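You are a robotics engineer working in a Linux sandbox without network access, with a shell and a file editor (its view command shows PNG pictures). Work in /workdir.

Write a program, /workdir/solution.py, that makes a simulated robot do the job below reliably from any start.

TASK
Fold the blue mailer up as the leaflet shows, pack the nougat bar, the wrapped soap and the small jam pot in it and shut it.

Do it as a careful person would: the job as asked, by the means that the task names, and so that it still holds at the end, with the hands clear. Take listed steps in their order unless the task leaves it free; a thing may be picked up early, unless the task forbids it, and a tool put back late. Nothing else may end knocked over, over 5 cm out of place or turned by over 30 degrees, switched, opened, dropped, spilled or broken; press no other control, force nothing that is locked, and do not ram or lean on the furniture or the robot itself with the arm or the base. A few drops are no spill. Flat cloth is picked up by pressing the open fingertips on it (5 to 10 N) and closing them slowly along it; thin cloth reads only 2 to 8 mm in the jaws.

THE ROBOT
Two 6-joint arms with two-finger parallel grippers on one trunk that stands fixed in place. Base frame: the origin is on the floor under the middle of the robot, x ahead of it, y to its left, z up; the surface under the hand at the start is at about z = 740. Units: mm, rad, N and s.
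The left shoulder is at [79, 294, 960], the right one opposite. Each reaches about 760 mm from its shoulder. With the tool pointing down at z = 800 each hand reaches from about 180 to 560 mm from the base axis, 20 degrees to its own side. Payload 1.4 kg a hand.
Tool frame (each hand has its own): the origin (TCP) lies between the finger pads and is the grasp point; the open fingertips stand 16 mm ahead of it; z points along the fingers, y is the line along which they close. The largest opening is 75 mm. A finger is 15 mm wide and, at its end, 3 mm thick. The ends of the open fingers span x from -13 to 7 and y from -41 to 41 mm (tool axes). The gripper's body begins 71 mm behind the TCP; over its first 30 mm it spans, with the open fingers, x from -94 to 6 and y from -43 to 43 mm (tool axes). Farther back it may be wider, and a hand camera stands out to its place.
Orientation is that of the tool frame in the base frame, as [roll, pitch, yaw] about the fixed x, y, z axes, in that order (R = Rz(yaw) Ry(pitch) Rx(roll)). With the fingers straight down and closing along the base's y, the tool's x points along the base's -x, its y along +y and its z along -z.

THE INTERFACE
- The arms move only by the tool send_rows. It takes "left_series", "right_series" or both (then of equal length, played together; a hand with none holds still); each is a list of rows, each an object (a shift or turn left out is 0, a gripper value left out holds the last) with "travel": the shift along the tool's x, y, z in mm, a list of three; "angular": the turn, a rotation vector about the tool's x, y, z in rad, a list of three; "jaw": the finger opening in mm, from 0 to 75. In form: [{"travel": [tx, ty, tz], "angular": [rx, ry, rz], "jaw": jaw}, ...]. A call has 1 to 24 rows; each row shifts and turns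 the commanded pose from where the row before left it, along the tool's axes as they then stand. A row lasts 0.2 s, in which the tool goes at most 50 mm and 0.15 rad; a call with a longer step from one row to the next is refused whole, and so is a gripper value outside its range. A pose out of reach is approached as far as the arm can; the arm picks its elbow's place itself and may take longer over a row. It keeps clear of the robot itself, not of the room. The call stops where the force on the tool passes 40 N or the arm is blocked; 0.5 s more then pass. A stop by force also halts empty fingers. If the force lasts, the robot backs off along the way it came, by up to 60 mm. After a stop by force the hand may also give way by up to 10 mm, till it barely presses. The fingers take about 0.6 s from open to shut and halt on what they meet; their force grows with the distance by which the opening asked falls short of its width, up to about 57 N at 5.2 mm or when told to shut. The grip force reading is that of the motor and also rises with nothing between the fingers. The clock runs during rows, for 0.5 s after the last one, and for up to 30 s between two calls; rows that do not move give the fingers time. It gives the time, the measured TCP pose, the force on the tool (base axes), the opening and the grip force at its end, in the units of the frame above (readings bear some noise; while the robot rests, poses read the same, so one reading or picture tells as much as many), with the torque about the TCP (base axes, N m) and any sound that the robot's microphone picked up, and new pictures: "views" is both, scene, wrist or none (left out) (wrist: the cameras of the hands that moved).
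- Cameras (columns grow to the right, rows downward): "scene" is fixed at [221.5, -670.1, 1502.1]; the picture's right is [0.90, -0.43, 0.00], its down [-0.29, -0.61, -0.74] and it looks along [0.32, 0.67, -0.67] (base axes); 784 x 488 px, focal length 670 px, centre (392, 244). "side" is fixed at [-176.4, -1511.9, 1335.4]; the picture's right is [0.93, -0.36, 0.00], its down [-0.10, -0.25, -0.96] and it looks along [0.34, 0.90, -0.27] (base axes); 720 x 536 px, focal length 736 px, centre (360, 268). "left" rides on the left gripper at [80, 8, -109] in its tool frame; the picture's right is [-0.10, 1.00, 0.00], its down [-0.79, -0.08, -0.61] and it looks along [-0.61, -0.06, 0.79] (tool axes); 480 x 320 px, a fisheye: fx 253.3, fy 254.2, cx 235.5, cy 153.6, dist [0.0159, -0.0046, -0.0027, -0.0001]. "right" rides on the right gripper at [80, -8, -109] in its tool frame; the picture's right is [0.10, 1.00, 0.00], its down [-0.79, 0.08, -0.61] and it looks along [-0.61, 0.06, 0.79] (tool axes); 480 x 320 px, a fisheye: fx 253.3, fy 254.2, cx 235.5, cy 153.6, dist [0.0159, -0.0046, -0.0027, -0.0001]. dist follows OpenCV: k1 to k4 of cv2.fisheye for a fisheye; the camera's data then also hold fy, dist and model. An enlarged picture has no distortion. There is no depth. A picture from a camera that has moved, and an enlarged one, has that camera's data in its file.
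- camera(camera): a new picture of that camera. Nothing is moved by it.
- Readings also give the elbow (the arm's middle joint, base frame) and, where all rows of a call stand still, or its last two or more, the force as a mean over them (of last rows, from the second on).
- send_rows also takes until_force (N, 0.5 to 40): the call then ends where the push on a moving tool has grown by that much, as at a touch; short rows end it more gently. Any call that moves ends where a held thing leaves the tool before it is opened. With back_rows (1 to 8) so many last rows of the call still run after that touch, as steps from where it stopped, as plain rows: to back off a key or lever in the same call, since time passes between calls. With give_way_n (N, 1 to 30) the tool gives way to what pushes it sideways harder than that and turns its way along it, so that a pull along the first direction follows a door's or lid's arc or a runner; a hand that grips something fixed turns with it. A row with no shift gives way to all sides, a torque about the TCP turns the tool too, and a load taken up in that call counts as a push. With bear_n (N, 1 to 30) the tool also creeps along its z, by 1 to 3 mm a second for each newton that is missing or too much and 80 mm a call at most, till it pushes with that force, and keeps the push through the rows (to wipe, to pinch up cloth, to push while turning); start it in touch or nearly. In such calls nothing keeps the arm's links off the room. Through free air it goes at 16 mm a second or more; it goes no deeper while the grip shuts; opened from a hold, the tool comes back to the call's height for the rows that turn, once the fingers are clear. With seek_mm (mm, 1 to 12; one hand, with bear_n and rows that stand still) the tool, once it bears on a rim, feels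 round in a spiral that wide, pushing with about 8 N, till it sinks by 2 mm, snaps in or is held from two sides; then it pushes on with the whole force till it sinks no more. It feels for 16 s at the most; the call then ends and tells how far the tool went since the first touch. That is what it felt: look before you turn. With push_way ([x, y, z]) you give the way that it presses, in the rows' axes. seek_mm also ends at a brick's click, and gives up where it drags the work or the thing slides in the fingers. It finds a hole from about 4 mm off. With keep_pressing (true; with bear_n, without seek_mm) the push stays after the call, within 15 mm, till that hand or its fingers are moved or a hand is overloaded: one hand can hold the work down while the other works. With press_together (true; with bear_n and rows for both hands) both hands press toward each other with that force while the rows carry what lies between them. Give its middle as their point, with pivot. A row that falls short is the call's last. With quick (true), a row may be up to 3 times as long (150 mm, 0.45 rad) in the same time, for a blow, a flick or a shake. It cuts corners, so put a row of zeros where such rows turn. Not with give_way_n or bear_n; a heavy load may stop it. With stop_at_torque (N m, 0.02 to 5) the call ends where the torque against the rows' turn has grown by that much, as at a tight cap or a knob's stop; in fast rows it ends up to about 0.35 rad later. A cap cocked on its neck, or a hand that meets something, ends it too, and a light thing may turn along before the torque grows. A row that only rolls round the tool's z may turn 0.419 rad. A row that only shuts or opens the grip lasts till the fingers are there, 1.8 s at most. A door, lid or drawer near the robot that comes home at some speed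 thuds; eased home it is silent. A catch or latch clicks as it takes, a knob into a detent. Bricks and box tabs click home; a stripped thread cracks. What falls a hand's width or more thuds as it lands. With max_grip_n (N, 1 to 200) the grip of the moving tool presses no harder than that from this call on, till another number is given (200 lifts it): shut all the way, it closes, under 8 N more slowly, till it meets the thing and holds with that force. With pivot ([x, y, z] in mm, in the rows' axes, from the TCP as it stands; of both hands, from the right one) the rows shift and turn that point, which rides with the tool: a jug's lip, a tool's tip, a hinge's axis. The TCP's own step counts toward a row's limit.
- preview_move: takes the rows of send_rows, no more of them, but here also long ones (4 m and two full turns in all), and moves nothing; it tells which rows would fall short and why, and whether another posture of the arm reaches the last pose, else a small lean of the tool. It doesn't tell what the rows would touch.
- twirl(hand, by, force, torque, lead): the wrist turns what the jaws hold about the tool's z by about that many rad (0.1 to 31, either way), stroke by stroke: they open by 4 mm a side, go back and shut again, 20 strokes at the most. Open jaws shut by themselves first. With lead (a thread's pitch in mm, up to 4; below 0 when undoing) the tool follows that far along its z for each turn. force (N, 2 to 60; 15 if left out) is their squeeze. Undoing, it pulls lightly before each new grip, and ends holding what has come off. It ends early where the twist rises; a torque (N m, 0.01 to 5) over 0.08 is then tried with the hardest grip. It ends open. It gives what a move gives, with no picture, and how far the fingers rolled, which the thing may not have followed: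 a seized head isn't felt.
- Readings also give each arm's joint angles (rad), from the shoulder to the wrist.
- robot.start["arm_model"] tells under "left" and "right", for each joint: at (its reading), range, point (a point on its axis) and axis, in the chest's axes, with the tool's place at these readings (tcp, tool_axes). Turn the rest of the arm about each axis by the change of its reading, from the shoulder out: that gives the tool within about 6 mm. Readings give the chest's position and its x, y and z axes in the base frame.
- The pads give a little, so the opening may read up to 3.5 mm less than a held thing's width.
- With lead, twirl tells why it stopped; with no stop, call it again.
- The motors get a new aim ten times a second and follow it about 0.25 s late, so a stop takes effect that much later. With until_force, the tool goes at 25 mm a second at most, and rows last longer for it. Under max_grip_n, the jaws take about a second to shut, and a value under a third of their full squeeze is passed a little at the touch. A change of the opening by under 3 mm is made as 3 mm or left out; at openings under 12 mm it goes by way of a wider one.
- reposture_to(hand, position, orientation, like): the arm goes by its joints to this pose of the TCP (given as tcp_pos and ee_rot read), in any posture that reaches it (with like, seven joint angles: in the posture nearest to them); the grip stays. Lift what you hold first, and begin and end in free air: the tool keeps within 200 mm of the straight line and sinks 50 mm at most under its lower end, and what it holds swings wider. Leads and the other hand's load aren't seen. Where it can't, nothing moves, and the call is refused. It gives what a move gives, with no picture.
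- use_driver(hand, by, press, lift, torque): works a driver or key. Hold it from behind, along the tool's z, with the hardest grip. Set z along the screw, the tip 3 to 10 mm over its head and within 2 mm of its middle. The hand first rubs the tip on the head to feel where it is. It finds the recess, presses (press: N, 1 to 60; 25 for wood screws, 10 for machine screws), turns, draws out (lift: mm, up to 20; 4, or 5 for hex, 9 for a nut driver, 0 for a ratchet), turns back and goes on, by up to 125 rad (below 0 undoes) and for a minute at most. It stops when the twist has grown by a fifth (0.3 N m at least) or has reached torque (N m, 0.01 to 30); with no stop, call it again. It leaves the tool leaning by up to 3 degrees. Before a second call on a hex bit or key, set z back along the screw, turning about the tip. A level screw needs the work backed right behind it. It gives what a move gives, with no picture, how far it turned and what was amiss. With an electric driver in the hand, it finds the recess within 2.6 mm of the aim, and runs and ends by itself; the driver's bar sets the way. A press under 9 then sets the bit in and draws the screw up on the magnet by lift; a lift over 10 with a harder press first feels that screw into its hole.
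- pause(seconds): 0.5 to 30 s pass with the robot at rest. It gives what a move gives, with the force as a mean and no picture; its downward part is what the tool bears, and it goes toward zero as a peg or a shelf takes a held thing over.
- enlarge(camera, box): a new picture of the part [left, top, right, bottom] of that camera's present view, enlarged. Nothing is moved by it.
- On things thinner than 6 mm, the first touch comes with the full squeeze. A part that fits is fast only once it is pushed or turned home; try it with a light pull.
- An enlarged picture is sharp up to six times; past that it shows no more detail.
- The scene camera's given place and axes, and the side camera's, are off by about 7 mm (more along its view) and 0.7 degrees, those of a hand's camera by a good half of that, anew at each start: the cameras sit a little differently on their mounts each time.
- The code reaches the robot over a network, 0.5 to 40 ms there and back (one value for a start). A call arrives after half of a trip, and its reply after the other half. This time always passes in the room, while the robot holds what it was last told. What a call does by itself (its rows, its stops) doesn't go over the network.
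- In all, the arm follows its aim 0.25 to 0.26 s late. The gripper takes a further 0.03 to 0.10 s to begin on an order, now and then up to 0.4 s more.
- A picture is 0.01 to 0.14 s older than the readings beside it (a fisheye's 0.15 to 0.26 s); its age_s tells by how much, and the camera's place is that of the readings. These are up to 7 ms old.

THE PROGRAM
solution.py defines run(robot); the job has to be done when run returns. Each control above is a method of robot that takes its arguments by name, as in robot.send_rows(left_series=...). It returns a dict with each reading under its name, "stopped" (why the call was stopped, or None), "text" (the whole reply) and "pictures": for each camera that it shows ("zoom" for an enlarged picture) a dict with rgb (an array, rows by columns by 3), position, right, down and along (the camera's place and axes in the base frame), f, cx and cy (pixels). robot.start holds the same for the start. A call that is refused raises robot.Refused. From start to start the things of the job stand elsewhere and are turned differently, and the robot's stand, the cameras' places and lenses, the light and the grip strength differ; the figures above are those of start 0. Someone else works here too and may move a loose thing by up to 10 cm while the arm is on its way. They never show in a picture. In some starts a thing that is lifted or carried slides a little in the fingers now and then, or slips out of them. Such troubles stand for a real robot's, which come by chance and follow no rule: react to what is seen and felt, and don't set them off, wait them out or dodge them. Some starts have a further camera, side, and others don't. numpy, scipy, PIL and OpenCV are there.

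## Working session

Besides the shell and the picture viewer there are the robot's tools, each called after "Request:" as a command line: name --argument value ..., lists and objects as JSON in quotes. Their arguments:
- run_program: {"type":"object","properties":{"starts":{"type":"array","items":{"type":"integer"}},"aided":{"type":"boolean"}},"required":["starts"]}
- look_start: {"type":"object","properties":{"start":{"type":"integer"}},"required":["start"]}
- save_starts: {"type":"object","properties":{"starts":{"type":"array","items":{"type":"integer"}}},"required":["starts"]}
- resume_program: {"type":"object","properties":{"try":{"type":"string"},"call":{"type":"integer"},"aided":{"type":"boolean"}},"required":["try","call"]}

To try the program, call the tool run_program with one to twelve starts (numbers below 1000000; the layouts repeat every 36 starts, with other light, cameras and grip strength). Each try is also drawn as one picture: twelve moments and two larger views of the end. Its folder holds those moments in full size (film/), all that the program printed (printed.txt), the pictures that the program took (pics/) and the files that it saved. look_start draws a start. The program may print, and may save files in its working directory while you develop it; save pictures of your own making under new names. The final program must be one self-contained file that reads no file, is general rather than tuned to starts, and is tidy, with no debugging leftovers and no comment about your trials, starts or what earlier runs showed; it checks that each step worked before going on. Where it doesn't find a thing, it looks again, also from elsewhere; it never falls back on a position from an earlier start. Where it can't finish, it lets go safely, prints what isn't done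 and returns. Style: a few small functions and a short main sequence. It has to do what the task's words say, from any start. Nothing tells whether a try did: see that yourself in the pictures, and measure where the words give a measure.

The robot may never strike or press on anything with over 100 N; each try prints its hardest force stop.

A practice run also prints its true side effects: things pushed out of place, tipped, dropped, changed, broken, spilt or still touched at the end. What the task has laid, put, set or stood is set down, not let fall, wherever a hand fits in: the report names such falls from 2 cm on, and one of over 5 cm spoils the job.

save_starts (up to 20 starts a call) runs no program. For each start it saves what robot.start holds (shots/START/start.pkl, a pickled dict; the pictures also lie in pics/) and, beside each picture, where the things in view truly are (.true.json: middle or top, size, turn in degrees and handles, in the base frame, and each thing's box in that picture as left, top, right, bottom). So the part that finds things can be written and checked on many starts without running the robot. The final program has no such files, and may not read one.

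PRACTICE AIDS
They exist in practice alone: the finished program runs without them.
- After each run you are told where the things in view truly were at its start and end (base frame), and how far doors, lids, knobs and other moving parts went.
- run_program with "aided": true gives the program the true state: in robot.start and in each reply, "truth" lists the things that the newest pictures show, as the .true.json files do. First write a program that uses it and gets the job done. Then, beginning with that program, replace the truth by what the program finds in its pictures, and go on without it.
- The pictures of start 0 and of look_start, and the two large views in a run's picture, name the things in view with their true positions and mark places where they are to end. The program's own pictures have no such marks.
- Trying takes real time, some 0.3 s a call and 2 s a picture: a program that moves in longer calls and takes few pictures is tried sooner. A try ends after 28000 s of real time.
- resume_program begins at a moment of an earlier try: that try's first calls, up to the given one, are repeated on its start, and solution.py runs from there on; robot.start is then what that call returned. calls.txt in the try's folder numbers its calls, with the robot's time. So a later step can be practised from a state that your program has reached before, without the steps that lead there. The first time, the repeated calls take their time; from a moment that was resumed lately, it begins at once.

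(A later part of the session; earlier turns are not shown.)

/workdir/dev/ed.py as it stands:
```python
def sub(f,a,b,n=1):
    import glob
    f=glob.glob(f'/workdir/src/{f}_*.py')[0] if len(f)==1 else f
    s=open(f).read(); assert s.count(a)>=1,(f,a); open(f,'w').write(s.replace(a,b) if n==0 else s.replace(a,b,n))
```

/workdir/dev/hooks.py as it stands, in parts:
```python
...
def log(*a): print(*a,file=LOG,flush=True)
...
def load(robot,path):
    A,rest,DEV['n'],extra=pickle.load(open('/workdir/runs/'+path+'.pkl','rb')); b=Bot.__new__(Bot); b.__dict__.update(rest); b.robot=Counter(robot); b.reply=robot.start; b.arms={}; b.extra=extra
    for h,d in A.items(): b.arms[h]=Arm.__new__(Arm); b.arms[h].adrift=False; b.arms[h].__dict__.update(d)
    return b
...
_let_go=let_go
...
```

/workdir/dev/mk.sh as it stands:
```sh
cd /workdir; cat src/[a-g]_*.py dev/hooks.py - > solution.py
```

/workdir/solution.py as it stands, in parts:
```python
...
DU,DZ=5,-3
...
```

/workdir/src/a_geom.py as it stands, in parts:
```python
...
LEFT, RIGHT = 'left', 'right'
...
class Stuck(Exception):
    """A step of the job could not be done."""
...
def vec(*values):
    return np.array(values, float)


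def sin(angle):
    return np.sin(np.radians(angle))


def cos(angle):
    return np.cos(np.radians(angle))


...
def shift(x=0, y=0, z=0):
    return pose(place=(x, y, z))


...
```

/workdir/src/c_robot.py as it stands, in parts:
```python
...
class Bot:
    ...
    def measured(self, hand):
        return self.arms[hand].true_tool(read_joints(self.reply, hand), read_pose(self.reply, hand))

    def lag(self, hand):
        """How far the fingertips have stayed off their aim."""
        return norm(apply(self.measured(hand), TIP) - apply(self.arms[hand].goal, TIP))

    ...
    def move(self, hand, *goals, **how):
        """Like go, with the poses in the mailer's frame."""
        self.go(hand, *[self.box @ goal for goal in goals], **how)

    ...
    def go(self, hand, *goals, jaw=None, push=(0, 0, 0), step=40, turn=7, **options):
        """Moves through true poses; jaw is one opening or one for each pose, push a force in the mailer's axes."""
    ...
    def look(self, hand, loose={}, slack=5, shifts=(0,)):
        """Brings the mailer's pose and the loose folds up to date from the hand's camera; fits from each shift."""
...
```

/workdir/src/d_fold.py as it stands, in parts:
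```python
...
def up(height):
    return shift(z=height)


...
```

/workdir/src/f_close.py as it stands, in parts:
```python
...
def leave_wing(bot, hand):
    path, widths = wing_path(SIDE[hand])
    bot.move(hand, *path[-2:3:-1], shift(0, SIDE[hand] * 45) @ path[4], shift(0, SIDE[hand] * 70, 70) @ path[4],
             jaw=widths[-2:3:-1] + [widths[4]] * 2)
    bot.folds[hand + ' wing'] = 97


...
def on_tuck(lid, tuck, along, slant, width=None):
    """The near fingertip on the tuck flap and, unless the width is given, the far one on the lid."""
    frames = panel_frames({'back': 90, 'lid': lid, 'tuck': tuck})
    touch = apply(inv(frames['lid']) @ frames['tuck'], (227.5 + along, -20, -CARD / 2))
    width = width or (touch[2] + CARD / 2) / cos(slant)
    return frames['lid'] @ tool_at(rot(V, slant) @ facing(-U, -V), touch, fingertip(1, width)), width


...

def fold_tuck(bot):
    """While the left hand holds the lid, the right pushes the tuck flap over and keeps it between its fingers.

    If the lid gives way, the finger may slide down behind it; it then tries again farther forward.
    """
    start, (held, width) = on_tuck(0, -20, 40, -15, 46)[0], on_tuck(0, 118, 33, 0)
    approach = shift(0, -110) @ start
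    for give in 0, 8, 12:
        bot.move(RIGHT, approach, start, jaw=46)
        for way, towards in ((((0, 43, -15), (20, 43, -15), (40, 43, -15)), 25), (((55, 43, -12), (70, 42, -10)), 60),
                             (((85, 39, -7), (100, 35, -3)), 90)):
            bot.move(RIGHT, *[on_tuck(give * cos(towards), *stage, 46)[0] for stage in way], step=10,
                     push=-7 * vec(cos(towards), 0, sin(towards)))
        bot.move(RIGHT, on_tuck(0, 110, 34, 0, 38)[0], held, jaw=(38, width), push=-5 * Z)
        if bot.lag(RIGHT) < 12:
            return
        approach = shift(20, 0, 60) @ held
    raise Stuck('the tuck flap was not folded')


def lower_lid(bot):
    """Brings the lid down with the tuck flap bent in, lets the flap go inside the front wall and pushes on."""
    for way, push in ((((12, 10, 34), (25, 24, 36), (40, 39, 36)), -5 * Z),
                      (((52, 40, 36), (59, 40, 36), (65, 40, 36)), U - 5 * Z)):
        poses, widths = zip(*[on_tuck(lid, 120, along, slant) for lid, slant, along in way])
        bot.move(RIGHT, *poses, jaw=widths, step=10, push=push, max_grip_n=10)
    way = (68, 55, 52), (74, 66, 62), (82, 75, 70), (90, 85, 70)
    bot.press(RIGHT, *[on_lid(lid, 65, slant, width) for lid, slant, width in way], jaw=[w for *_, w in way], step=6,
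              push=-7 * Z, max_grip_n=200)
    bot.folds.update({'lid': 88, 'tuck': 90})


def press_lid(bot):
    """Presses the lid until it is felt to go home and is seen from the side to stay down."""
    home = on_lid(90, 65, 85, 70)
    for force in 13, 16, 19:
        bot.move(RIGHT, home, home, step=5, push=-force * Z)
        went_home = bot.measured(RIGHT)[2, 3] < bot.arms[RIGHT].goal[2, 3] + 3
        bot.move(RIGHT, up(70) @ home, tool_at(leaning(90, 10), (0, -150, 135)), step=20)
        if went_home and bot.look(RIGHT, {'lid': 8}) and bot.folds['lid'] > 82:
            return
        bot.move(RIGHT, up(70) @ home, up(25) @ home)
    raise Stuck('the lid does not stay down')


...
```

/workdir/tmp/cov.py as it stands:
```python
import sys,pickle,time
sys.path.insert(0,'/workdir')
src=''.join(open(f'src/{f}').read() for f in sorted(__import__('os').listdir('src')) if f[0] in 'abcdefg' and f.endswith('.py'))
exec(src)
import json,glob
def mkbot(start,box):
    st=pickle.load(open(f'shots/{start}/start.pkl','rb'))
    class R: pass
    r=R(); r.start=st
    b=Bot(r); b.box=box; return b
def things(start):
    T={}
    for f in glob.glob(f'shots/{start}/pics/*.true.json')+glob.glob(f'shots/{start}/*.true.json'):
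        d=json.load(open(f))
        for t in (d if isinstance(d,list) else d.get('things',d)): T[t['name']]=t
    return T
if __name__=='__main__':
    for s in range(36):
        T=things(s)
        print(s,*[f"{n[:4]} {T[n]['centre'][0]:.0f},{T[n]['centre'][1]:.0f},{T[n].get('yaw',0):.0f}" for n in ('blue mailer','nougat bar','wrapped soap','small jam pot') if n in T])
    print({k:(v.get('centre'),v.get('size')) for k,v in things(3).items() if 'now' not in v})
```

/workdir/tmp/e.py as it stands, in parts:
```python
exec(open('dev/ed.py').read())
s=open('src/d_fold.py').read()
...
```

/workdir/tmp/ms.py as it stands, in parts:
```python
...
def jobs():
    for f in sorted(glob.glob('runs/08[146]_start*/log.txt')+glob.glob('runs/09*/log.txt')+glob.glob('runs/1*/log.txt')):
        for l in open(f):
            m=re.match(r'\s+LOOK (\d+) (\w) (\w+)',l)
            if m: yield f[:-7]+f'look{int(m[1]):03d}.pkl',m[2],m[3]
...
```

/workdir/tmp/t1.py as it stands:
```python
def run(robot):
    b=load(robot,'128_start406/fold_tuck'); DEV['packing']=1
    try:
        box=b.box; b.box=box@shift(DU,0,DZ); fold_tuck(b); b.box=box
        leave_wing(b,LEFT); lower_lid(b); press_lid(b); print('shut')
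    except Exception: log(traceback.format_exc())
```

```bash
cd /workdir; cat > tmp/lid.py <<'E'
from cov import *
import re
k0=int(sys.argv[1]); jobs=[]
for f in sorted(glob.glob('runs/*/log.txt')):
    if int(f.split('/')[1][:3])<86: continue
    m=re.findall(r'LOOK (\d+) r press_lid n=(\d+)',open(f).read())
    if m: jobs.append((f[:-7],int(m[-1][0]),int(m[-1][1])))
class B(Bot):
    def __init__(s): pass
    def photograph(s,h): return s.shot
for d,k,n in jobs[k0::2]:
    pic,cam,box,folds,loose,a,kw,T=pickle.load(open(f'{d}look{k:03d}.pkl','rb')); out=[]
    for lid,lo in (88,8),(70,20):
        b=B(); b.shot=pic,cam; b.box=box; b.folds={**folds,'lid':lid}; ok=b.look(RIGHT,{'lid':lo}); out.append(f"{int(ok)}:{b.folds['lid']:.0f}")
    print(d[5:8]+d[14:-1],n,*out,end=' | ',flush=True)
E
(OMP_NUM_THREADS=1 python3 tmp/lid.py 0 > tmp/o1.txt & OMP_NUM_THREADS=1 python3 tmp/lid.py 1 > tmp/o2.txt; wait); cat tmp/o1.txt tmp/o2.txt; echo; grep -h " lower_lid to " runs/0[89]*/log.txt runs/1[01]*/log.txt | python3 -c "
import sys,re,numpy as np,collections
D=collections.defaultdict(list)
for l in sys.stdin:
    m=re.search(r'to (\S+) e (\S+)',l); D[round(int(m[1].split(',')[2]),-1)].append(np.linalg.norm([float(x) for x in m[2].split(',')]))
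for k,v in D.items(): print(k,len(v),np.percentile(v,[50,95,100]).round(1))"
```

```text
093317 137 1:88 1:88 | 113390 150 1:87 1:87 | 128406 139 1:87 1:87 | 093321 127 1:90 1:91 | 118399 138 1:85 1:85 | 129406 88 1:89 1:52 | 
110 47 [6.2 8.1 8.6]
80 47 [7.1 8.6 9.1]
60 47 [ 4.6  8.  11.9]
```

```bash
cd /workdir && python3 - <<'E'
exec(open('dev/ed.py').read())
sub('f','''    approach = shift(0, -110) @ start
    for give in 0, 8, 12:
        bot.move(RIGHT, approach, start, jaw=46)
''','''    bot.move(RIGHT, shift(0, -110) @ start, jaw=46)
    for give in 0, 5, 9:
        bot.move(RIGHT, start, jaw=46, step=25)
''')
sub('f','''        if bot.lag(RIGHT) < 12:
            return
        approach = shift(20, 0, 60) @ held
''','''        if bot.measured(RIGHT)[0, 3] < bot.arms[RIGHT].goal[0, 3] + 5:
            return
''')
sub('f','''        bot.move(RIGHT, *poses, jaw=widths, step=10, push=push, max_grip_n=10)
''','''        bot.move(RIGHT, *poses, jaw=widths, step=10, push=push, max_grip_n=10)
        if bot.lag(RIGHT) > 18:
            raise Stuck('the lid did not come down')
''')
sub('f','''    bot.folds.update({'lid': 88, 'tuck': 90})
''','')
sub('f','''        if went_home and bot.look(RIGHT, {'lid': 8}) and bot.folds['lid'] > 82:
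''','''        bot.folds.update({'lid': 70, 'tuck': 90})
        if went_home and bot.look(RIGHT, {'lid': 20}) and bot.folds['lid'] > 82:
''')
E
(echo "DU,DZ=5,-3"; cat tmp/t1.py) | sh dev/mk.sh
```

```text
(no output)
```

Request:
resume_program --try "128_start406" --call 344 --aided true

```text
start 406: the program ran to its end; ended at 599 s after 16 calls; force stops 0; side effects: gift mailer lid is still touched; gift mailer left dust is still touched; gift mailer flap is still touched; picture: runs/130_start406/film.png
truly, at the start (base frame, mm): blue mailer middle [474.0, -308.0, 741.0], turned -117.0 degrees; nougat bar middle [711.0, -30.0, 748.0], turned 100.0 degrees; blue mailer inside top [478.0, -310.0, 743.0], turned -117.0 degrees; wrapped soap middle [497.0, 14.0, 750.0], turned 66.0 degrees; small jam pot middle [417.0, -14.0, 755.0], turned -51.0 degrees; blue mailer front wall middle [397.0, -269.0, 741.0], turned to 0.0 degrees (shut 90.0, open 0.0); blue mailer right front ear middle [346.0, -373.0, 741.0], turned to -0.0 degrees (shut 90.0, open 0.0); blue mailer left front ear middle [449.0, -167.0, 741.0], turned to -0.0 degrees (shut 90.0, open 0.0); blue mailer right outer wall middle [418.0, -419.0, 741.0], turned to -0.0 degrees (shut 90.0, open 0.0); blue mailer right wall top middle [403.0, -449.0, 741.0], turned to 0.0 degrees (shut 90.0, open 0.0); blue mailer left outer wall middle [530.0, -198.0, 741.0], turned to -0.0 degrees (shut 90.0, open 0.0); blue mailer right inner wall middle [388.0, -479.0, 741.0], turned to 0.0 degrees (shut 90.0, open 0.0); blue mailer left wall top middle [545.0, -168.0, 741.0], turned to 0.0 degrees (shut 90.0, open 0.0); blue mailer back wall middle [552.0, -348.0, 741.0], turned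 to -0.0 degrees (shut 90.0, open 0.0); blue mailer right back ear middle [499.0, -450.0, 741.0], turned to 0.0 degrees (shut 90.0, open 0.0); blue mailer left inner wall middle [560.0, -138.0, 741.0], turned to 0.0 degrees (shut 90.0, open 0.0)
truly, at the end (base frame, mm): blue mailer middle [385.0, -84.0, 741.0], turned -93.0 degrees; nougat bar middle [389.0, -87.0, 751.0], turned 176.0 degrees; blue mailer inside top [389.0, -84.0, 743.0], turned -93.0 degrees; wrapped soap middle [391.0, -41.0, 753.0], turned 176.0 degrees; small jam pot middle [379.0, -135.0, 758.0], turned 18.0 degrees; blue mailer left lid wing middle [440.0, -27.0, 858.0], turned to 172.0 degrees (shut 90.0, open 0.0); blue mailer tuck flap middle [427.0, -86.0, 936.0], turned to 27.3 degrees (shut 90.0, open 0.0); blue mailer lid middle [440.0, -87.0, 857.0], turned to -0.4 degrees (shut 90.0, open 0.0); blue mailer left wall top middle [389.0, 6.0, 803.0], turned to 79.7 degrees (shut 90.0, open 0.0); blue mailer left back ear middle [420.0, 4.0, 770.0], turned to 89.5 degrees (shut 90.0, open 0.0); blue mailer left inner wall middle [389.0, 2.0, 774.0], turned to 99.6 degrees (shut 90.0, open 0.0); blue mailer left outer wall middle [389.0, 9.0, 772.0], turned to 89.6 degrees (shut 90.0, open 0.0); blue mailer back wall middle [441.0, -87.0, 772.0], turned to 90.8 degrees (shut 90.0, open 0.0); blue mailer right lid wing middle [414.0, -166.0, 858.0], turned to 94.1 degrees (shut 90.0, open 0.0); blue mailer left front ear middle [357.0, 7.0, 771.0], turned to 89.5 degrees (shut 90.0, open 0.0); blue mailer front wall middle [328.0, -81.0, 772.0], turned to 89.5 degrees (shut 90.0, open 0.0)
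truly, parts that move: blue mailer front wall turns from 90 (shut) to 0 (open) degrees: 0 at the start, 0 to 89.5 on the way, 89.5 at the end; blue mailer right front ear turns from 90 (shut) to 0 (open) degrees: -0 at the start, -0 to -0 on the way, -0 at the end; blue mailer left front ear turns from 90 (shut) to 0 (open) degrees: -0 at the start, -0 to 89.5 on the way, 89.5 at the end; blue mailer right outer wall turns from 90 (shut) to 0 (open) degrees: -0 at the start, -0 to -0 on the way, -0 at the end; blue mailer right wall top turns from 90 (shut) to 0 (open) degrees: 0 at the start, 0 to 0 on the way, 0 at the end; blue mailer left outer wall turns from 90 (shut) to 0 (open) degrees: -0 at the start, -0 to 89.6 on the way, 89.6 at the end; blue mailer right inner wall turns from 90 (shut) to 0 (open) degrees: 0 at the start, 0 to 0 on the way, 0 at the end; blue mailer left wall top turns from 90 (shut) to 0 (open) degrees: 0 at the start, 0 to 79.7 on the way, 79.7 at the end
```

```bash
cd /workdir && sed -E 's/ (lwt|liw|rwt|riw|fw|rlw|bw)=[0-9]+//g' runs/130_start406/log.txt | cut -c1-170
```

```text
SAVED fold_tuck at call 344
345 r 577 fold_tuck to 94,-130,214 e -0,0,1 F -8,-3,-3 w 45.5 g0 | llw=172 [400,-82,0] y1 t0
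346 r 578 fold_tuck to 94,-20,214 e -2,-2,-4 F 6,4,1 w 45.5 g0 | llw=172 [400,-82,0] y1 t0
347 r 580 fold_tuck to 52,-20,211 e -3,0,-4 F -1,-5,-2 w 45.1 g0 | llw=172 tf=19 l=7 [399,-82,1] y-3 t0
348 r 582 fold_tuck to 40,-20,191 e 6,1,0 F 4,-1,7 w 44.9 g0 | llw=172 tf=20 l=7 [398,-82,0] y-3 t0
349 r 583 fold_tuck to 45,-20,167 e 11,5,5 F 5,3,19 w 44.9 g0 | llw=172 tf=17 l=7 [398,-82,0] y-3 t0
350 r 585 fold_tuck to 42,-20,157 e 16,6,-1 F 5,1,7 w 30.2 g0 | llw=172 tf=21 l=5 [398,-82,0] y-3 t0
351 r 586 fold_tuck to 94,-20,214 e -1,1,1 F -2,-2,-1 w 46.2 g0 | llw=172 tf=8 [395,-84,0] y-1 t0
352 r 588 fold_tuck to 40,-20,210 e 1,-1,-4 F 4,-4,-2 w 45.6 g0 | llw=172 tf=31 [391,-83,1] y-3 t0
353 r 589 fold_tuck to 34,-20,190 e 8,-0,5 F 7,2,12 w 45.5 g0 | llw=172 tf=35 [391,-83,0] y-3 t0
354 r 590 fold_tuck to 45,-20,167 e 17,6,2 F 7,1,10 w 45.6 g0 | llw=172 tf=27 [390,-84,0] y-3 t0
355 r 592 fold_tuck to 42,-20,157 e 17,7,1 F 4,-1,6 w 30.9 g0 | llw=172 tf=26 [390,-84,0] y-2 t0
356 r 593 fold_tuck to 94,-20,214 e -1,0,2 F 9,5,3 w 45.9 g0 | llw=172 tf=14 [390,-85,0] y-1 t0
357 r 595 fold_tuck to 31,-20,209 e 2,-1,-3 F 6,-3,-1 w 45.4 g0 | llw=172 tf=36 [385,-84,0] y-4 t0
358 r 596 fold_tuck to 30,-20,189 e 4,-0,4 F 2,0,12 w 45.4 g0 | llw=172 tf=46 [384,-84,0] y-4 t0
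359 r 598 fold_tuck to 45,-20,167 e 14,6,2 F 2,-1,7 w 45.5 g0 | llw=172 tf=28 [384,-84,0] y-3 t0
360 r 599 fold_tuck to 42,-20,157 e 15,6,-0 F 4,1,7 w 30.8 g0 | llw=172 tf=27 [385,-84,0] y-3 t0
FAIL Stuck('the tuck flap was not folded')
Traceback (most recent call last):
  File "solution.py", line 1656, in run
    box=b.box; b.box=box@shift(DU,0,DZ); fold_tuck(b); b.box=box
                                         ~~~~~~~~~^^^
  File "solution.py", line 1634, in g
    try: return f(b,*a,**k)
                ~^^^^^^^^^^
  File "solution.py", line 1484, in fold_tuck
    raise Stuck('the tuck flap was not folded')
<run_path>.Stuck: the tuck flap was not folded
```

```bash
cd /workdir && python3 - <<'E'
import re
s=open('src/f_close.py').read()
a,b=s.index('def fold_tuck'),s.index('def lower_lid')
s=s[:a]+'''def fold_tuck(bot):
    """While the left hand holds the lid, the right pushes the tuck flap over and keeps it between its fingers.

    On a stiff flap the finger may slide down behind the lid; it then tries higher up and harder, with the lid braced.
    """
    start, (held, width) = on_tuck(0, -20, 40, -15, 46)[0], on_tuck(0, 118, 33, 0)
    bot.move(RIGHT, shift(0, -110) @ start, start, jaw=46)
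    for extra in 0, 3, 5:
        if extra:
            bot.move(RIGHT, start, jaw=46, step=25)
            bot.go(LEFT, push=extra * U - 8 * Z)
            bot.look(RIGHT, {'lid': 2, 'tuck': 12})
        for way, towards in ((((0, 43, -15), (20, 43, -15), (40, 43, -15)), 25), (((55, 43, -12), (70, 42, -10)), 60),
                             (((85, 39, -7), (100, 35, -3)), 90)):
            bot.move(RIGHT, *[up(2 * extra * cos(towards)) @ on_tuck(0, *stage, 46)[0] for stage in way], step=10,
                     push=-(7 + extra * cos(towards)) * vec(cos(towards), 0, sin(towards)))
        bot.move(RIGHT, on_tuck(0, 110, 34, 0, 38)[0], held, jaw=(38, width), push=-5 * Z)
        if bot.measured(RIGHT)[0, 3] < bot.arms[RIGHT].goal[0, 3] + 5:
            return
    raise Stuck('the tuck flap was not folded')


'''+s[b:]
open('src/f_close.py','w').write(s)
E
cat > tmp/t1.py <<'E'
def run(robot):
    b=load(robot,'128_start406/fold_tuck'); DEV['packing']=1
    try:
        a=b.arms[RIGHT]; t=a.tip_offset.copy(); a.tip_offset=t+(0,DU,DZ); fold_tuck(b); a.tip_offset=t
        leave_wing(b,LEFT); lower_lid(b); press_lid(b); print('shut')
    except Stuck: pass
    except Exception: log(traceback.format_exc())
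    _let_go(b)
E
(echo "DU,DZ=5,-3"; cat tmp/t1.py) | sh dev/mk.sh
```

```text
(no output)
```

Request:
resume_program --try "128_start406" --call 344 --aided true

```text
start 406: the program ran to its end; ended at 621 s after 27 calls; force stops 0; side effects: none; picture: runs/131_start406/film.png
truly, at the start (base frame, mm): blue mailer middle [474.0, -308.0, 741.0], turned -117.0 degrees; nougat bar middle [711.0, -30.0, 748.0], turned 100.0 degrees; blue mailer inside top [478.0, -310.0, 743.0], turned -117.0 degrees; wrapped soap middle [497.0, 14.0, 750.0], turned 66.0 degrees; small jam pot middle [417.0, -14.0, 755.0], turned -51.0 degrees; blue mailer front wall middle [397.0, -269.0, 741.0], turned to 0.0 degrees (shut 90.0, open 0.0); blue mailer right front ear middle [346.0, -373.0, 741.0], turned to -0.0 degrees (shut 90.0, open 0.0); blue mailer left front ear middle [449.0, -167.0, 741.0], turned to -0.0 degrees (shut 90.0, open 0.0); blue mailer right outer wall middle [418.0, -419.0, 741.0], turned to -0.0 degrees (shut 90.0, open 0.0); blue mailer right wall top middle [403.0, -449.0, 741.0], turned to 0.0 degrees (shut 90.0, open 0.0); blue mailer left outer wall middle [530.0, -198.0, 741.0], turned to -0.0 degrees (shut 90.0, open 0.0); blue mailer right inner wall middle [388.0, -479.0, 741.0], turned to 0.0 degrees (shut 90.0, open 0.0); blue mailer left wall top middle [545.0, -168.0, 741.0], turned to 0.0 degrees (shut 90.0, open 0.0); blue mailer back wall middle [552.0, -348.0, 741.0], turned to -0.0 degrees (shut 90.0, open 0.0); blue mailer right back ear middle [499.0, -450.0, 741.0], turned to 0.0 degrees (shut 90.0, open 0.0); blue mailer left inner wall middle [560.0, -138.0, 741.0], turned to 0.0 degrees (shut 90.0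, open 0.0)
truly, at the end (base frame, mm): blue mailer middle [413.0, -84.0, 741.0], turned -90.0 degrees; nougat bar middle [416.0, -86.0, 751.0], turned 179.0 degrees; wrapped soap middle [415.0, -40.0, 753.0], turned 179.0 degrees; blue mailer right wall top middle [413.0, -174.0, 803.0], turned to 81.3 degrees (shut 90.0, open 0.0); blue mailer right outer wall middle [413.0, -177.0, 772.0], turned to 89.6 degrees (shut 90.0, open 0.0); blue mailer right inner wall middle [413.0, -170.0, 774.0], turned to 97.9 degrees (shut 90.0, open 0.0); blue mailer right lid wing middle [414.0, -164.0, 778.0], turned to 94.1 degrees (shut 90.0, open 0.0); blue mailer front wall middle [356.0, -84.0, 772.0], turned to 89.1 degrees (shut 90.0, open 0.0); blue mailer tuck flap middle [359.0, -84.0, 771.0], turned to 88.4 degrees (shut 90.0, open 0.0); blue mailer lid middle [413.0, -84.0, 800.0], turned to 91.2 degrees (shut 90.0, open 0.0); blue mailer back wall middle [469.0, -84.0, 772.0], turned to 91.3 degrees (shut 90.0, open 0.0); blue mailer left lid wing middle [413.0, -7.0, 778.0], turned to 103.3 degrees (shut 90.0, open 0.0)
truly, parts that move: blue mailer front wall turns from 90 (shut) to 0 (open) degrees: 0 at the start, 0 to 89.5 on the way, 89.1 at the end; blue mailer right front ear turns from 90 (shut) to 0 (open) degrees: -0 at the start, -0 to -0 on the way, -0 at the end; blue mailer left front ear turns from 90 (shut) to 0 (open) degrees: -0 at the start, -0 to 89.5 on the way, 89.5 at the end; blue mailer right outer wall turns from 90 (shut) to 0 (open) degrees: -0 at the start, -0 to 89.6 on the way, 89.6 at the end; blue mailer right wall top turns from 90 (shut) to 0 (open) degrees: 0 at the start, 0 to 81.3 on the way, 81.3 at the end; blue mailer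 left outer wall turns from 90 (shut) to 0 (open) degrees: -0 at the start, -0 to 89.6 on the way, 89.6 at the end; blue mailer right inner wall turns from 90 (shut) to 0 (open) degrees: 0 at the start, 0 to 98 on the way, 97.9 at the end; blue mailer left wall top turns from 90 (shut) to 0 (open) degrees: 0 at the start, 0 to 79.7 on the way, 79.6 at the end
shut
```

```bash
cd /workdir && sed -E 's/ (lwt|liw|rwt|riw|fw|rlw|bw)=[0-9]+//g' runs/131_start406/log.txt | grep -v let_go | cut -c1-150
```

```text
SAVED fold_tuck at call 344
345 r 577 fold_tuck to 94,-20,214 e -3,-1,-4 F 3,1,1 w 45.5 g0 | llw=172 [400,-82,0] y1 t0
346 r 579 fold_tuck to 52,-20,211 e -4,0,-5 F -3,-5,-2 w 45.1 g0 | llw=172 tf=19 l=7 [399,-82,0] y-2 t0
347 r 581 fold_tuck to 40,-20,191 e 5,1,-0 F 3,-2,6 w 44.9 g0 | llw=172 tf=20 l=7 [398,-82,0] y-3 t0
348 r 582 fold_tuck to 45,-20,167 e 11,5,5 F 0,-0,17 w 44.9 g0 | llw=172 tf=18 l=7 [398,-82,0] y-3 t0
349 r 583 fold_tuck to 42,-20,157 e 12,6,-0 F 2,-1,5 w 30.2 g0 | llw=172 tf=19 l=6 [398,-82,0] y-3 t0
350 r 585 fold_tuck to 94,-20,214 e -2,1,2 F 1,1,-1 w 46.3 g0 | llw=172 tf=7 [397,-83,0] y-2 t0
351 l 586 fold_tuck to 55,44,95 e 2,2,-6 F 0,-2,5 w 7.3 g13 | llw=172 tf=7 [400,-83,1] y-1 t0
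  LOOK 1 r fold_tuck n=76/168 d [-0.  1. -2.  2. -1. -1.] box 417,-86,-0.4 l=4.4(0.4) t=12.0(6.9) | 400,-83,0] y-1 t0
354 r 589 fold_tuck to 52,-20,216 e -16,2,-8 F 1,-2,-1 w 45.9 g0 | llw=172 tf=35 l=7 [400,-82,0] y-2 t0
355 r 591 fold_tuck to 40,-20,194 e -12,2,-5 F -3,-4,5 w 46.1 g0 | llw=172 tf=60 l=6 [400,-82,0] y-2 t0
356 r 592 fold_tuck to 45,-20,167 e -3,1,-2 F -1,0,7 w 46.3 g0 | llw=172 tf=109 [402,-83,0] y-1 t0
357 r 593 fold_tuck to 42,-20,157 e -3,1,-1 F -0,-1,5 w 31.4 g0 | llw=172 tf=125 [403,-84,1] y0 t0
358 l 596 leave_wing to 46,157,166 e -1,1,-2 F -0,-2,-2 w 58.2 g0 | tf=123 llw=138 [405,-84,0] y0 t0
SAVED lower_lid at call 358
359 r 598 lower_lid to -6,-20,112 e -1,0,0 F 2,3,6 w 41.2 g3 | tf=119 l=40 llw=127 [405,-84,0] y0 t0
360 r 600 lower_lid to -22,-20,81 e -1,1,-4 F 1,1,1 w 43.1 g2 | tf=106 l=70 llw=104 [413,-84,0] y0 t0
361 r 602 lower_lid to -43,-20,59 e 8,3,-3 F -0,-2,5 w 69.7 g1 | llw=103 [413,-84,0] y0 t0
362 r 603 press_lid to -43,-20,59 e 7,3,-6 F -1,-2,9 w 69.7 g1 | llw=103 [413,-84,0] y0 t0
363 r 606 press_lid to -0,-150,135 e 1,-0,-0 F -2,-0,0 w 69.6 g0 | llw=103 [413,-84,0] y0 t0
  LOOK 2 r press_lid n=121/250 d [-1. -0.  6.  9. -0. -0.] box 426,-86,1.4 l=85.8(91.2) | 413,-84,0] y0 t0
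```

```bash
cd /workdir && ls src old | head -60 && wc -l src/*.py && cat src/f_close.py
```

```text
old:
d_fold_theta0.py
final091.py
final092.py
final100.py
final106.py
final111.py
final117.py
final121.py
src063
src075
src076
src078
src084
src086
src091
src092
src100
src111
src117

src:
a_geom.py
b_vision.py
c_robot.py
d_fold.py
e_pack.py
f_close.py
g_main.py
  178 src/a_geom.py
  191 src/b_vision.py
  350 src/c_robot.py
  463 src/d_fold.py
  237 src/e_pack.py
  115 src/f_close.py
   26 src/g_main.py
 1560 total
# ---------------------------------------------------------------- the lid

def wing_path(side):
    """One finger backs the lid while the other sweeps the wing round; gives poses and openings."""
    pitch, height = (15, 35) if side > 0 else (35, 45)
    lid, axes = panel('lid', back=90), rot(Z, -side * pitch) @ facing(-side * V, -U)
    way = ((-22, 150, 30), (-14, 114, 30), (20, 114, 44), (37, 104, 56), (40, 87, 58), (33, 68, 50), (21, 55, 36),
           (10, 49, 20), (4, 48, 9))
    return ([lid @ tool_at(axes, (117.7 + height, side * v, off), fingertip(np.sign(axes[2, 1]), width))
             for off, v, width in way], [width for *_, width in way])


def leave_wing(bot, hand):
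    path, widths = wing_path(SIDE[hand])
    bot.move(hand, *path[-2:3:-1], shift(0, SIDE[hand] * 45) @ path[4], shift(0, SIDE[hand] * 70, 70) @ path[4],
             jaw=widths[-2:3:-1] + [widths[4]] * 2)
    bot.folds[hand + ' wing'] = 97


def squeeze_wing(bot, hand):
    """Overbends the wing so that it stays turned in; ends with wing and lid between the fingers."""
    path, widths = wing_path(SIDE[hand])
    for _ in range(3):
        bot.move(hand, shift(-20, SIDE[hand] * 40, 50) @ path[0], jaw=widths[0], max_grip_n=200)
        bot.look(hand, {'lid': 2})
        bot.move(hand, path[0])
        bot.move(hand, *path[1:], jaw=widths[1:], step=15)
        shut(bot, hand)
        if grips(bot, hand, *TWO_CARDS):
            bot.folds[hand + ' wing'] = 172
            return
        bot.move(hand, path[-1], path[-2], shift(0, SIDE[hand] * 110) @ path[-2], jaw=24, step=15)
    raise Stuck(f'the {hand} wing was not folded')


def on_tuck(lid, tuck, along, slant, width=None):
    """The near fingertip on the tuck flap and, unless the width is given, the far one on the lid."""
    frames = panel_frames({'back': 90, 'lid': lid, 'tuck': tuck})
    touch = apply(inv(frames['lid']) @ frames['tuck'], (227.5 + along, -20, -CARD / 2))
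    width = width or (touch[2] + CARD / 2) / cos(slant)
    return frames['lid'] @ tool_at(rot(V, slant) @ facing(-U, -V), touch, fingertip(1, width)), width


def on_lid(lid, along, slant, width):
    return panel('lid', back=90, lid=lid) @ tool_at(rot(V, slant) @ facing(-U, -V), (117.7 + along, -20, -CARD / 2),
                                                    fingertip(-1, width))


def fold_tuck(bot):
    """While the left hand holds the lid, the right pushes the tuck flap over and keeps it between its fingers.

    On a stiff flap the finger may slide down behind the lid; it then tries higher up and harder, with the lid braced.
    """
    start, (held, width) = on_tuck(0, -20, 40, -15, 46)[0], on_tuck(0, 118, 33, 0)
    bot.move(RIGHT, shift(0, -110) @ start, start, jaw=46)
    for extra in 0, 3, 5:
        if extra:
            bot.move(RIGHT, start, jaw=46, step=25)
            bot.go(LEFT, push=extra * U - 8 * Z)
            bot.look(RIGHT, {'lid': 2, 'tuck': 12})
        for way, towards in ((((0, 43, -15), (20, 43, -15), (40, 43, -15)), 25), (((55, 43, -12), (70, 42, -10)), 60),
                             (((85, 39, -7), (100, 35, -3)), 90)):
            bot.move(RIGHT, *[up(2 * extra * cos(towards)) @ on_tuck(0, *stage, 46)[0] for stage in way], step=10,
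                     push=-(7 + extra * cos(towards)) * vec(cos(towards), 0, sin(towards)))
        bot.move(RIGHT, on_tuck(0, 110, 34, 0, 38)[0], held, jaw=(38, width), push=-5 * Z)
        if bot.measured(RIGHT)[0, 3] < bot.arms[RIGHT].goal[0, 3] + 5:
            return
    raise Stuck('the tuck flap was not folded')


def lower_lid(bot):
    """Brings the lid down with the tuck flap bent in, lets the flap go inside the front wall and pushes on."""
    for way, push in ((((12, 10, 34), (25, 24, 36), (40, 39, 36)), -5 * Z),
                      (((52, 40, 36), (59, 40, 36), (65, 40, 36)), U - 5 * Z)):
        poses, widths = zip(*[on_tuck(lid, 120, along, slant) for lid, slant, along in way])
        bot.move(RIGHT, *poses, jaw=widths, step=10, push=push, max_grip_n=10)
        if bot.lag(RIGHT) > 18:
            raise Stuck('the lid did not come down')
    way = (68, 55, 52), (74, 66, 62), (82, 75, 70), (90, 85, 70)
    bot.press(RIGHT, *[on_lid(lid, 65, slant, width) for lid, slant, width in way], jaw=[w for *_, w in way], step=6,
              push=-7 * Z, max_grip_n=200)


def press_lid(bot):
    """Presses the lid until it is felt to go home and is seen from the side to stay down."""
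    home = on_lid(90, 65, 85, 70)
    for force in 13, 16, 19:
        bot.move(RIGHT, home, home, step=5, push=-force * Z)
        went_home = bot.measured(RIGHT)[2, 3] < bot.arms[RIGHT].goal[2, 3] + 3
        bot.move(RIGHT, up(70) @ home, tool_at(leaning(90, 10), (0, -150, 135)), step=20)
        bot.folds.update({'lid': 70, 'tuck': 90})
        if went_home and bot.look(RIGHT, {'lid': 20}) and bot.folds['lid'] > 82:
            return
        bot.move(RIGHT, up(70) @ home, up(25) @ home)
    raise Stuck('the lid does not stay down')


def shut_mailer(bot):
    """Steps 6 and 7 of the leaflet."""
    bot.park(LEFT)
    bot.move(RIGHT, shift(-20, -20) @ astride(-1, 130), jaw=26)
    bot.look(RIGHT, {'lid': 2})
    hold_side(bot, RIGHT)
    carry(bot, RIGHT, on_table(bot.box[0, 3], -80, 0))
    squeeze_wing(bot, LEFT)
    release_side(bot, RIGHT, (-10, -90, 100))
    bot.go(LEFT, push=-8 * Z)
    squeeze_wing(bot, RIGHT)
    leave_wing(bot, RIGHT)
    fold_tuck(bot)
    leave_wing(bot, LEFT)
    lower_lid(bot)
    press_lid(bot)
```

```bash
cd /workdir && cat tmp/t1.py; cat dev/mk.sh; cat src/g_main.py
```

```text
def run(robot):
    b=load(robot,'128_start406/fold_tuck'); DEV['packing']=1
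    try:
        a=b.arms[RIGHT]; t=a.tip_offset.copy(); a.tip_offset=t+(0,DU,DZ); fold_tuck(b); a.tip_offset=t
        leave_wing(b,LEFT); lower_lid(b); press_lid(b); print('shut')
    except Stuck: pass
    except Exception: log(traceback.format_exc())
    _let_go(b)
cd /workdir; cat src/[a-g]_*.py dev/hooks.py - > solution.py
# ---------------------------------------------------------------- the job

def let_go(bot):
    """Opens both hands where they are, draws them out along the fingers and parks them."""
    for hand, arm in bot.arms.items():
        with suppress(Blocked):
            bot.go(hand, arm.goal, up(1) @ arm.goal, up(2) @ arm.goal, up(40) @ arm.goal @ up(-40),
                   jaw=min(75, bot.opening(hand) + 28), max_grip_n=200)
    for hand, arm in bot.arms.items():
        with suppress(Blocked):
            bot.go(hand, shift(0, 30 * SIDE[hand], max(0, TABLE + 170 - arm.goal[2, 3])) @ arm.goal)
            bot.park(hand)


def run(robot):
    bot = Bot(robot)
    steps = [(calibrate, 'finding the mailer'), (fold_tray, 'folding it'), (pack_goods, 'packing the goods'),
             (shut_mailer, 'shutting the lid')]
    try:
        while steps:
            steps[0][0](bot)
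            steps.pop(0)
        print('The mailer is folded, packed and shut.')
    except (Stuck, robot.Refused, np.linalg.LinAlgError) as trouble:
        print(f'Stopped: {trouble}. Not done:', ', '.join(name for _, name in steps))
    let_go(bot)
```

```bash
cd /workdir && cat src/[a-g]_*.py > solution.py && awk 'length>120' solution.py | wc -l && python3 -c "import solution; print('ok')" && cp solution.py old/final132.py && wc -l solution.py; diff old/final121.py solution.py
```

```text
0
ok
1560 solution.py
546c546,549
<         """Sends commanded poses with openings; a stop that isn't by force is passed. The other hand keeps its aim."""
---
>         """Sends commanded poses with openings. The other hand keeps its aim.
> 
>         A stop by force ends the move; it goes on after a thing has left the fingers, and once after the arm stalled.
>         """
570c573
<             if 'left the tool' not in stopped:
---
>             if not ('left the tool' in stopped or 'was blocked' in stopped and again > 0):
1466,1467c1469,1473
<     """While the left hand holds the lid, the right pushes the tuck flap over and keeps it between its fingers."""
<     start = on_tuck(0, -20, 40, -15, 46)[0]
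---
>     """While the left hand holds the lid, the right pushes the tuck flap over and keeps it between its fingers.
> 
>     On a stiff flap the finger may slide down behind the lid; it then tries higher up and harder, with the lid braced.
>     """
>     start, (held, width) = on_tuck(0, -20, 40, -15, 46)[0], on_tuck(0, 118, 33, 0)
1469,1474c1475,1487
<     for way, towards, force in ((((0, 43, -15), (20, 43, -15), (40, 43, -15)), 25, 7),
<                                 (((55, 43, -12), (70, 42, -10)), 60, 7), (((85, 39, -7), (100, 35, -3)), 90, 7)):
<         bot.move(RIGHT, *[on_tuck(0, *stage, 46)[0] for stage in way], step=10,
<                  push=-force * vec(cos(towards), 0, sin(towards)))
<     held, width = on_tuck(0, 118, 33, 0)
<     bot.move(RIGHT, on_tuck(0, 110, 34, 0, 38)[0], held, jaw=(38, width), push=-5 * Z)
---
>     for extra in 0, 3, 5:
>         if extra:
>             bot.move(RIGHT, start, jaw=46, step=25)
>             bot.go(LEFT, push=extra * U - 8 * Z)
>             bot.look(RIGHT, {'lid': 2, 'tuck': 12})
>         for way, towards in ((((0, 43, -15), (20, 43, -15), (40, 43, -15)), 25), (((55, 43, -12), (70, 42, -10)), 60),
>                              (((85, 39, -7), (100, 35, -3)), 90)):
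>             bot.move(RIGHT, *[up(2 * extra * cos(towards)) @ on_tuck(0, *stage, 46)[0] for stage in way], step=10,
>                      push=-(7 + extra * cos(towards)) * vec(cos(towards), 0, sin(towards)))
>         bot.move(RIGHT, on_tuck(0, 110, 34, 0, 38)[0], held, jaw=(38, width), push=-5 * Z)
>         if bot.measured(RIGHT)[0, 3] < bot.arms[RIGHT].goal[0, 3] + 5:
>             return
>     raise Stuck('the tuck flap was not folded')
1482a1496,1497
>         if bot.lag(RIGHT) > 18:
>             raise Stuck('the lid did not come down')
1486d1500
<     bot.folds.update({'lid': 88, 'tuck': 90})
1496c1510,1511
<         if went_home and bot.look(RIGHT, {'lid': 8}) and bot.folds['lid'] > 82:
---
>         bot.folds.update({'lid': 70, 'tuck': 90})
>         if went_home and bot.look(RIGHT, {'lid': 20}) and bot.folds['lid'] > 82:
```

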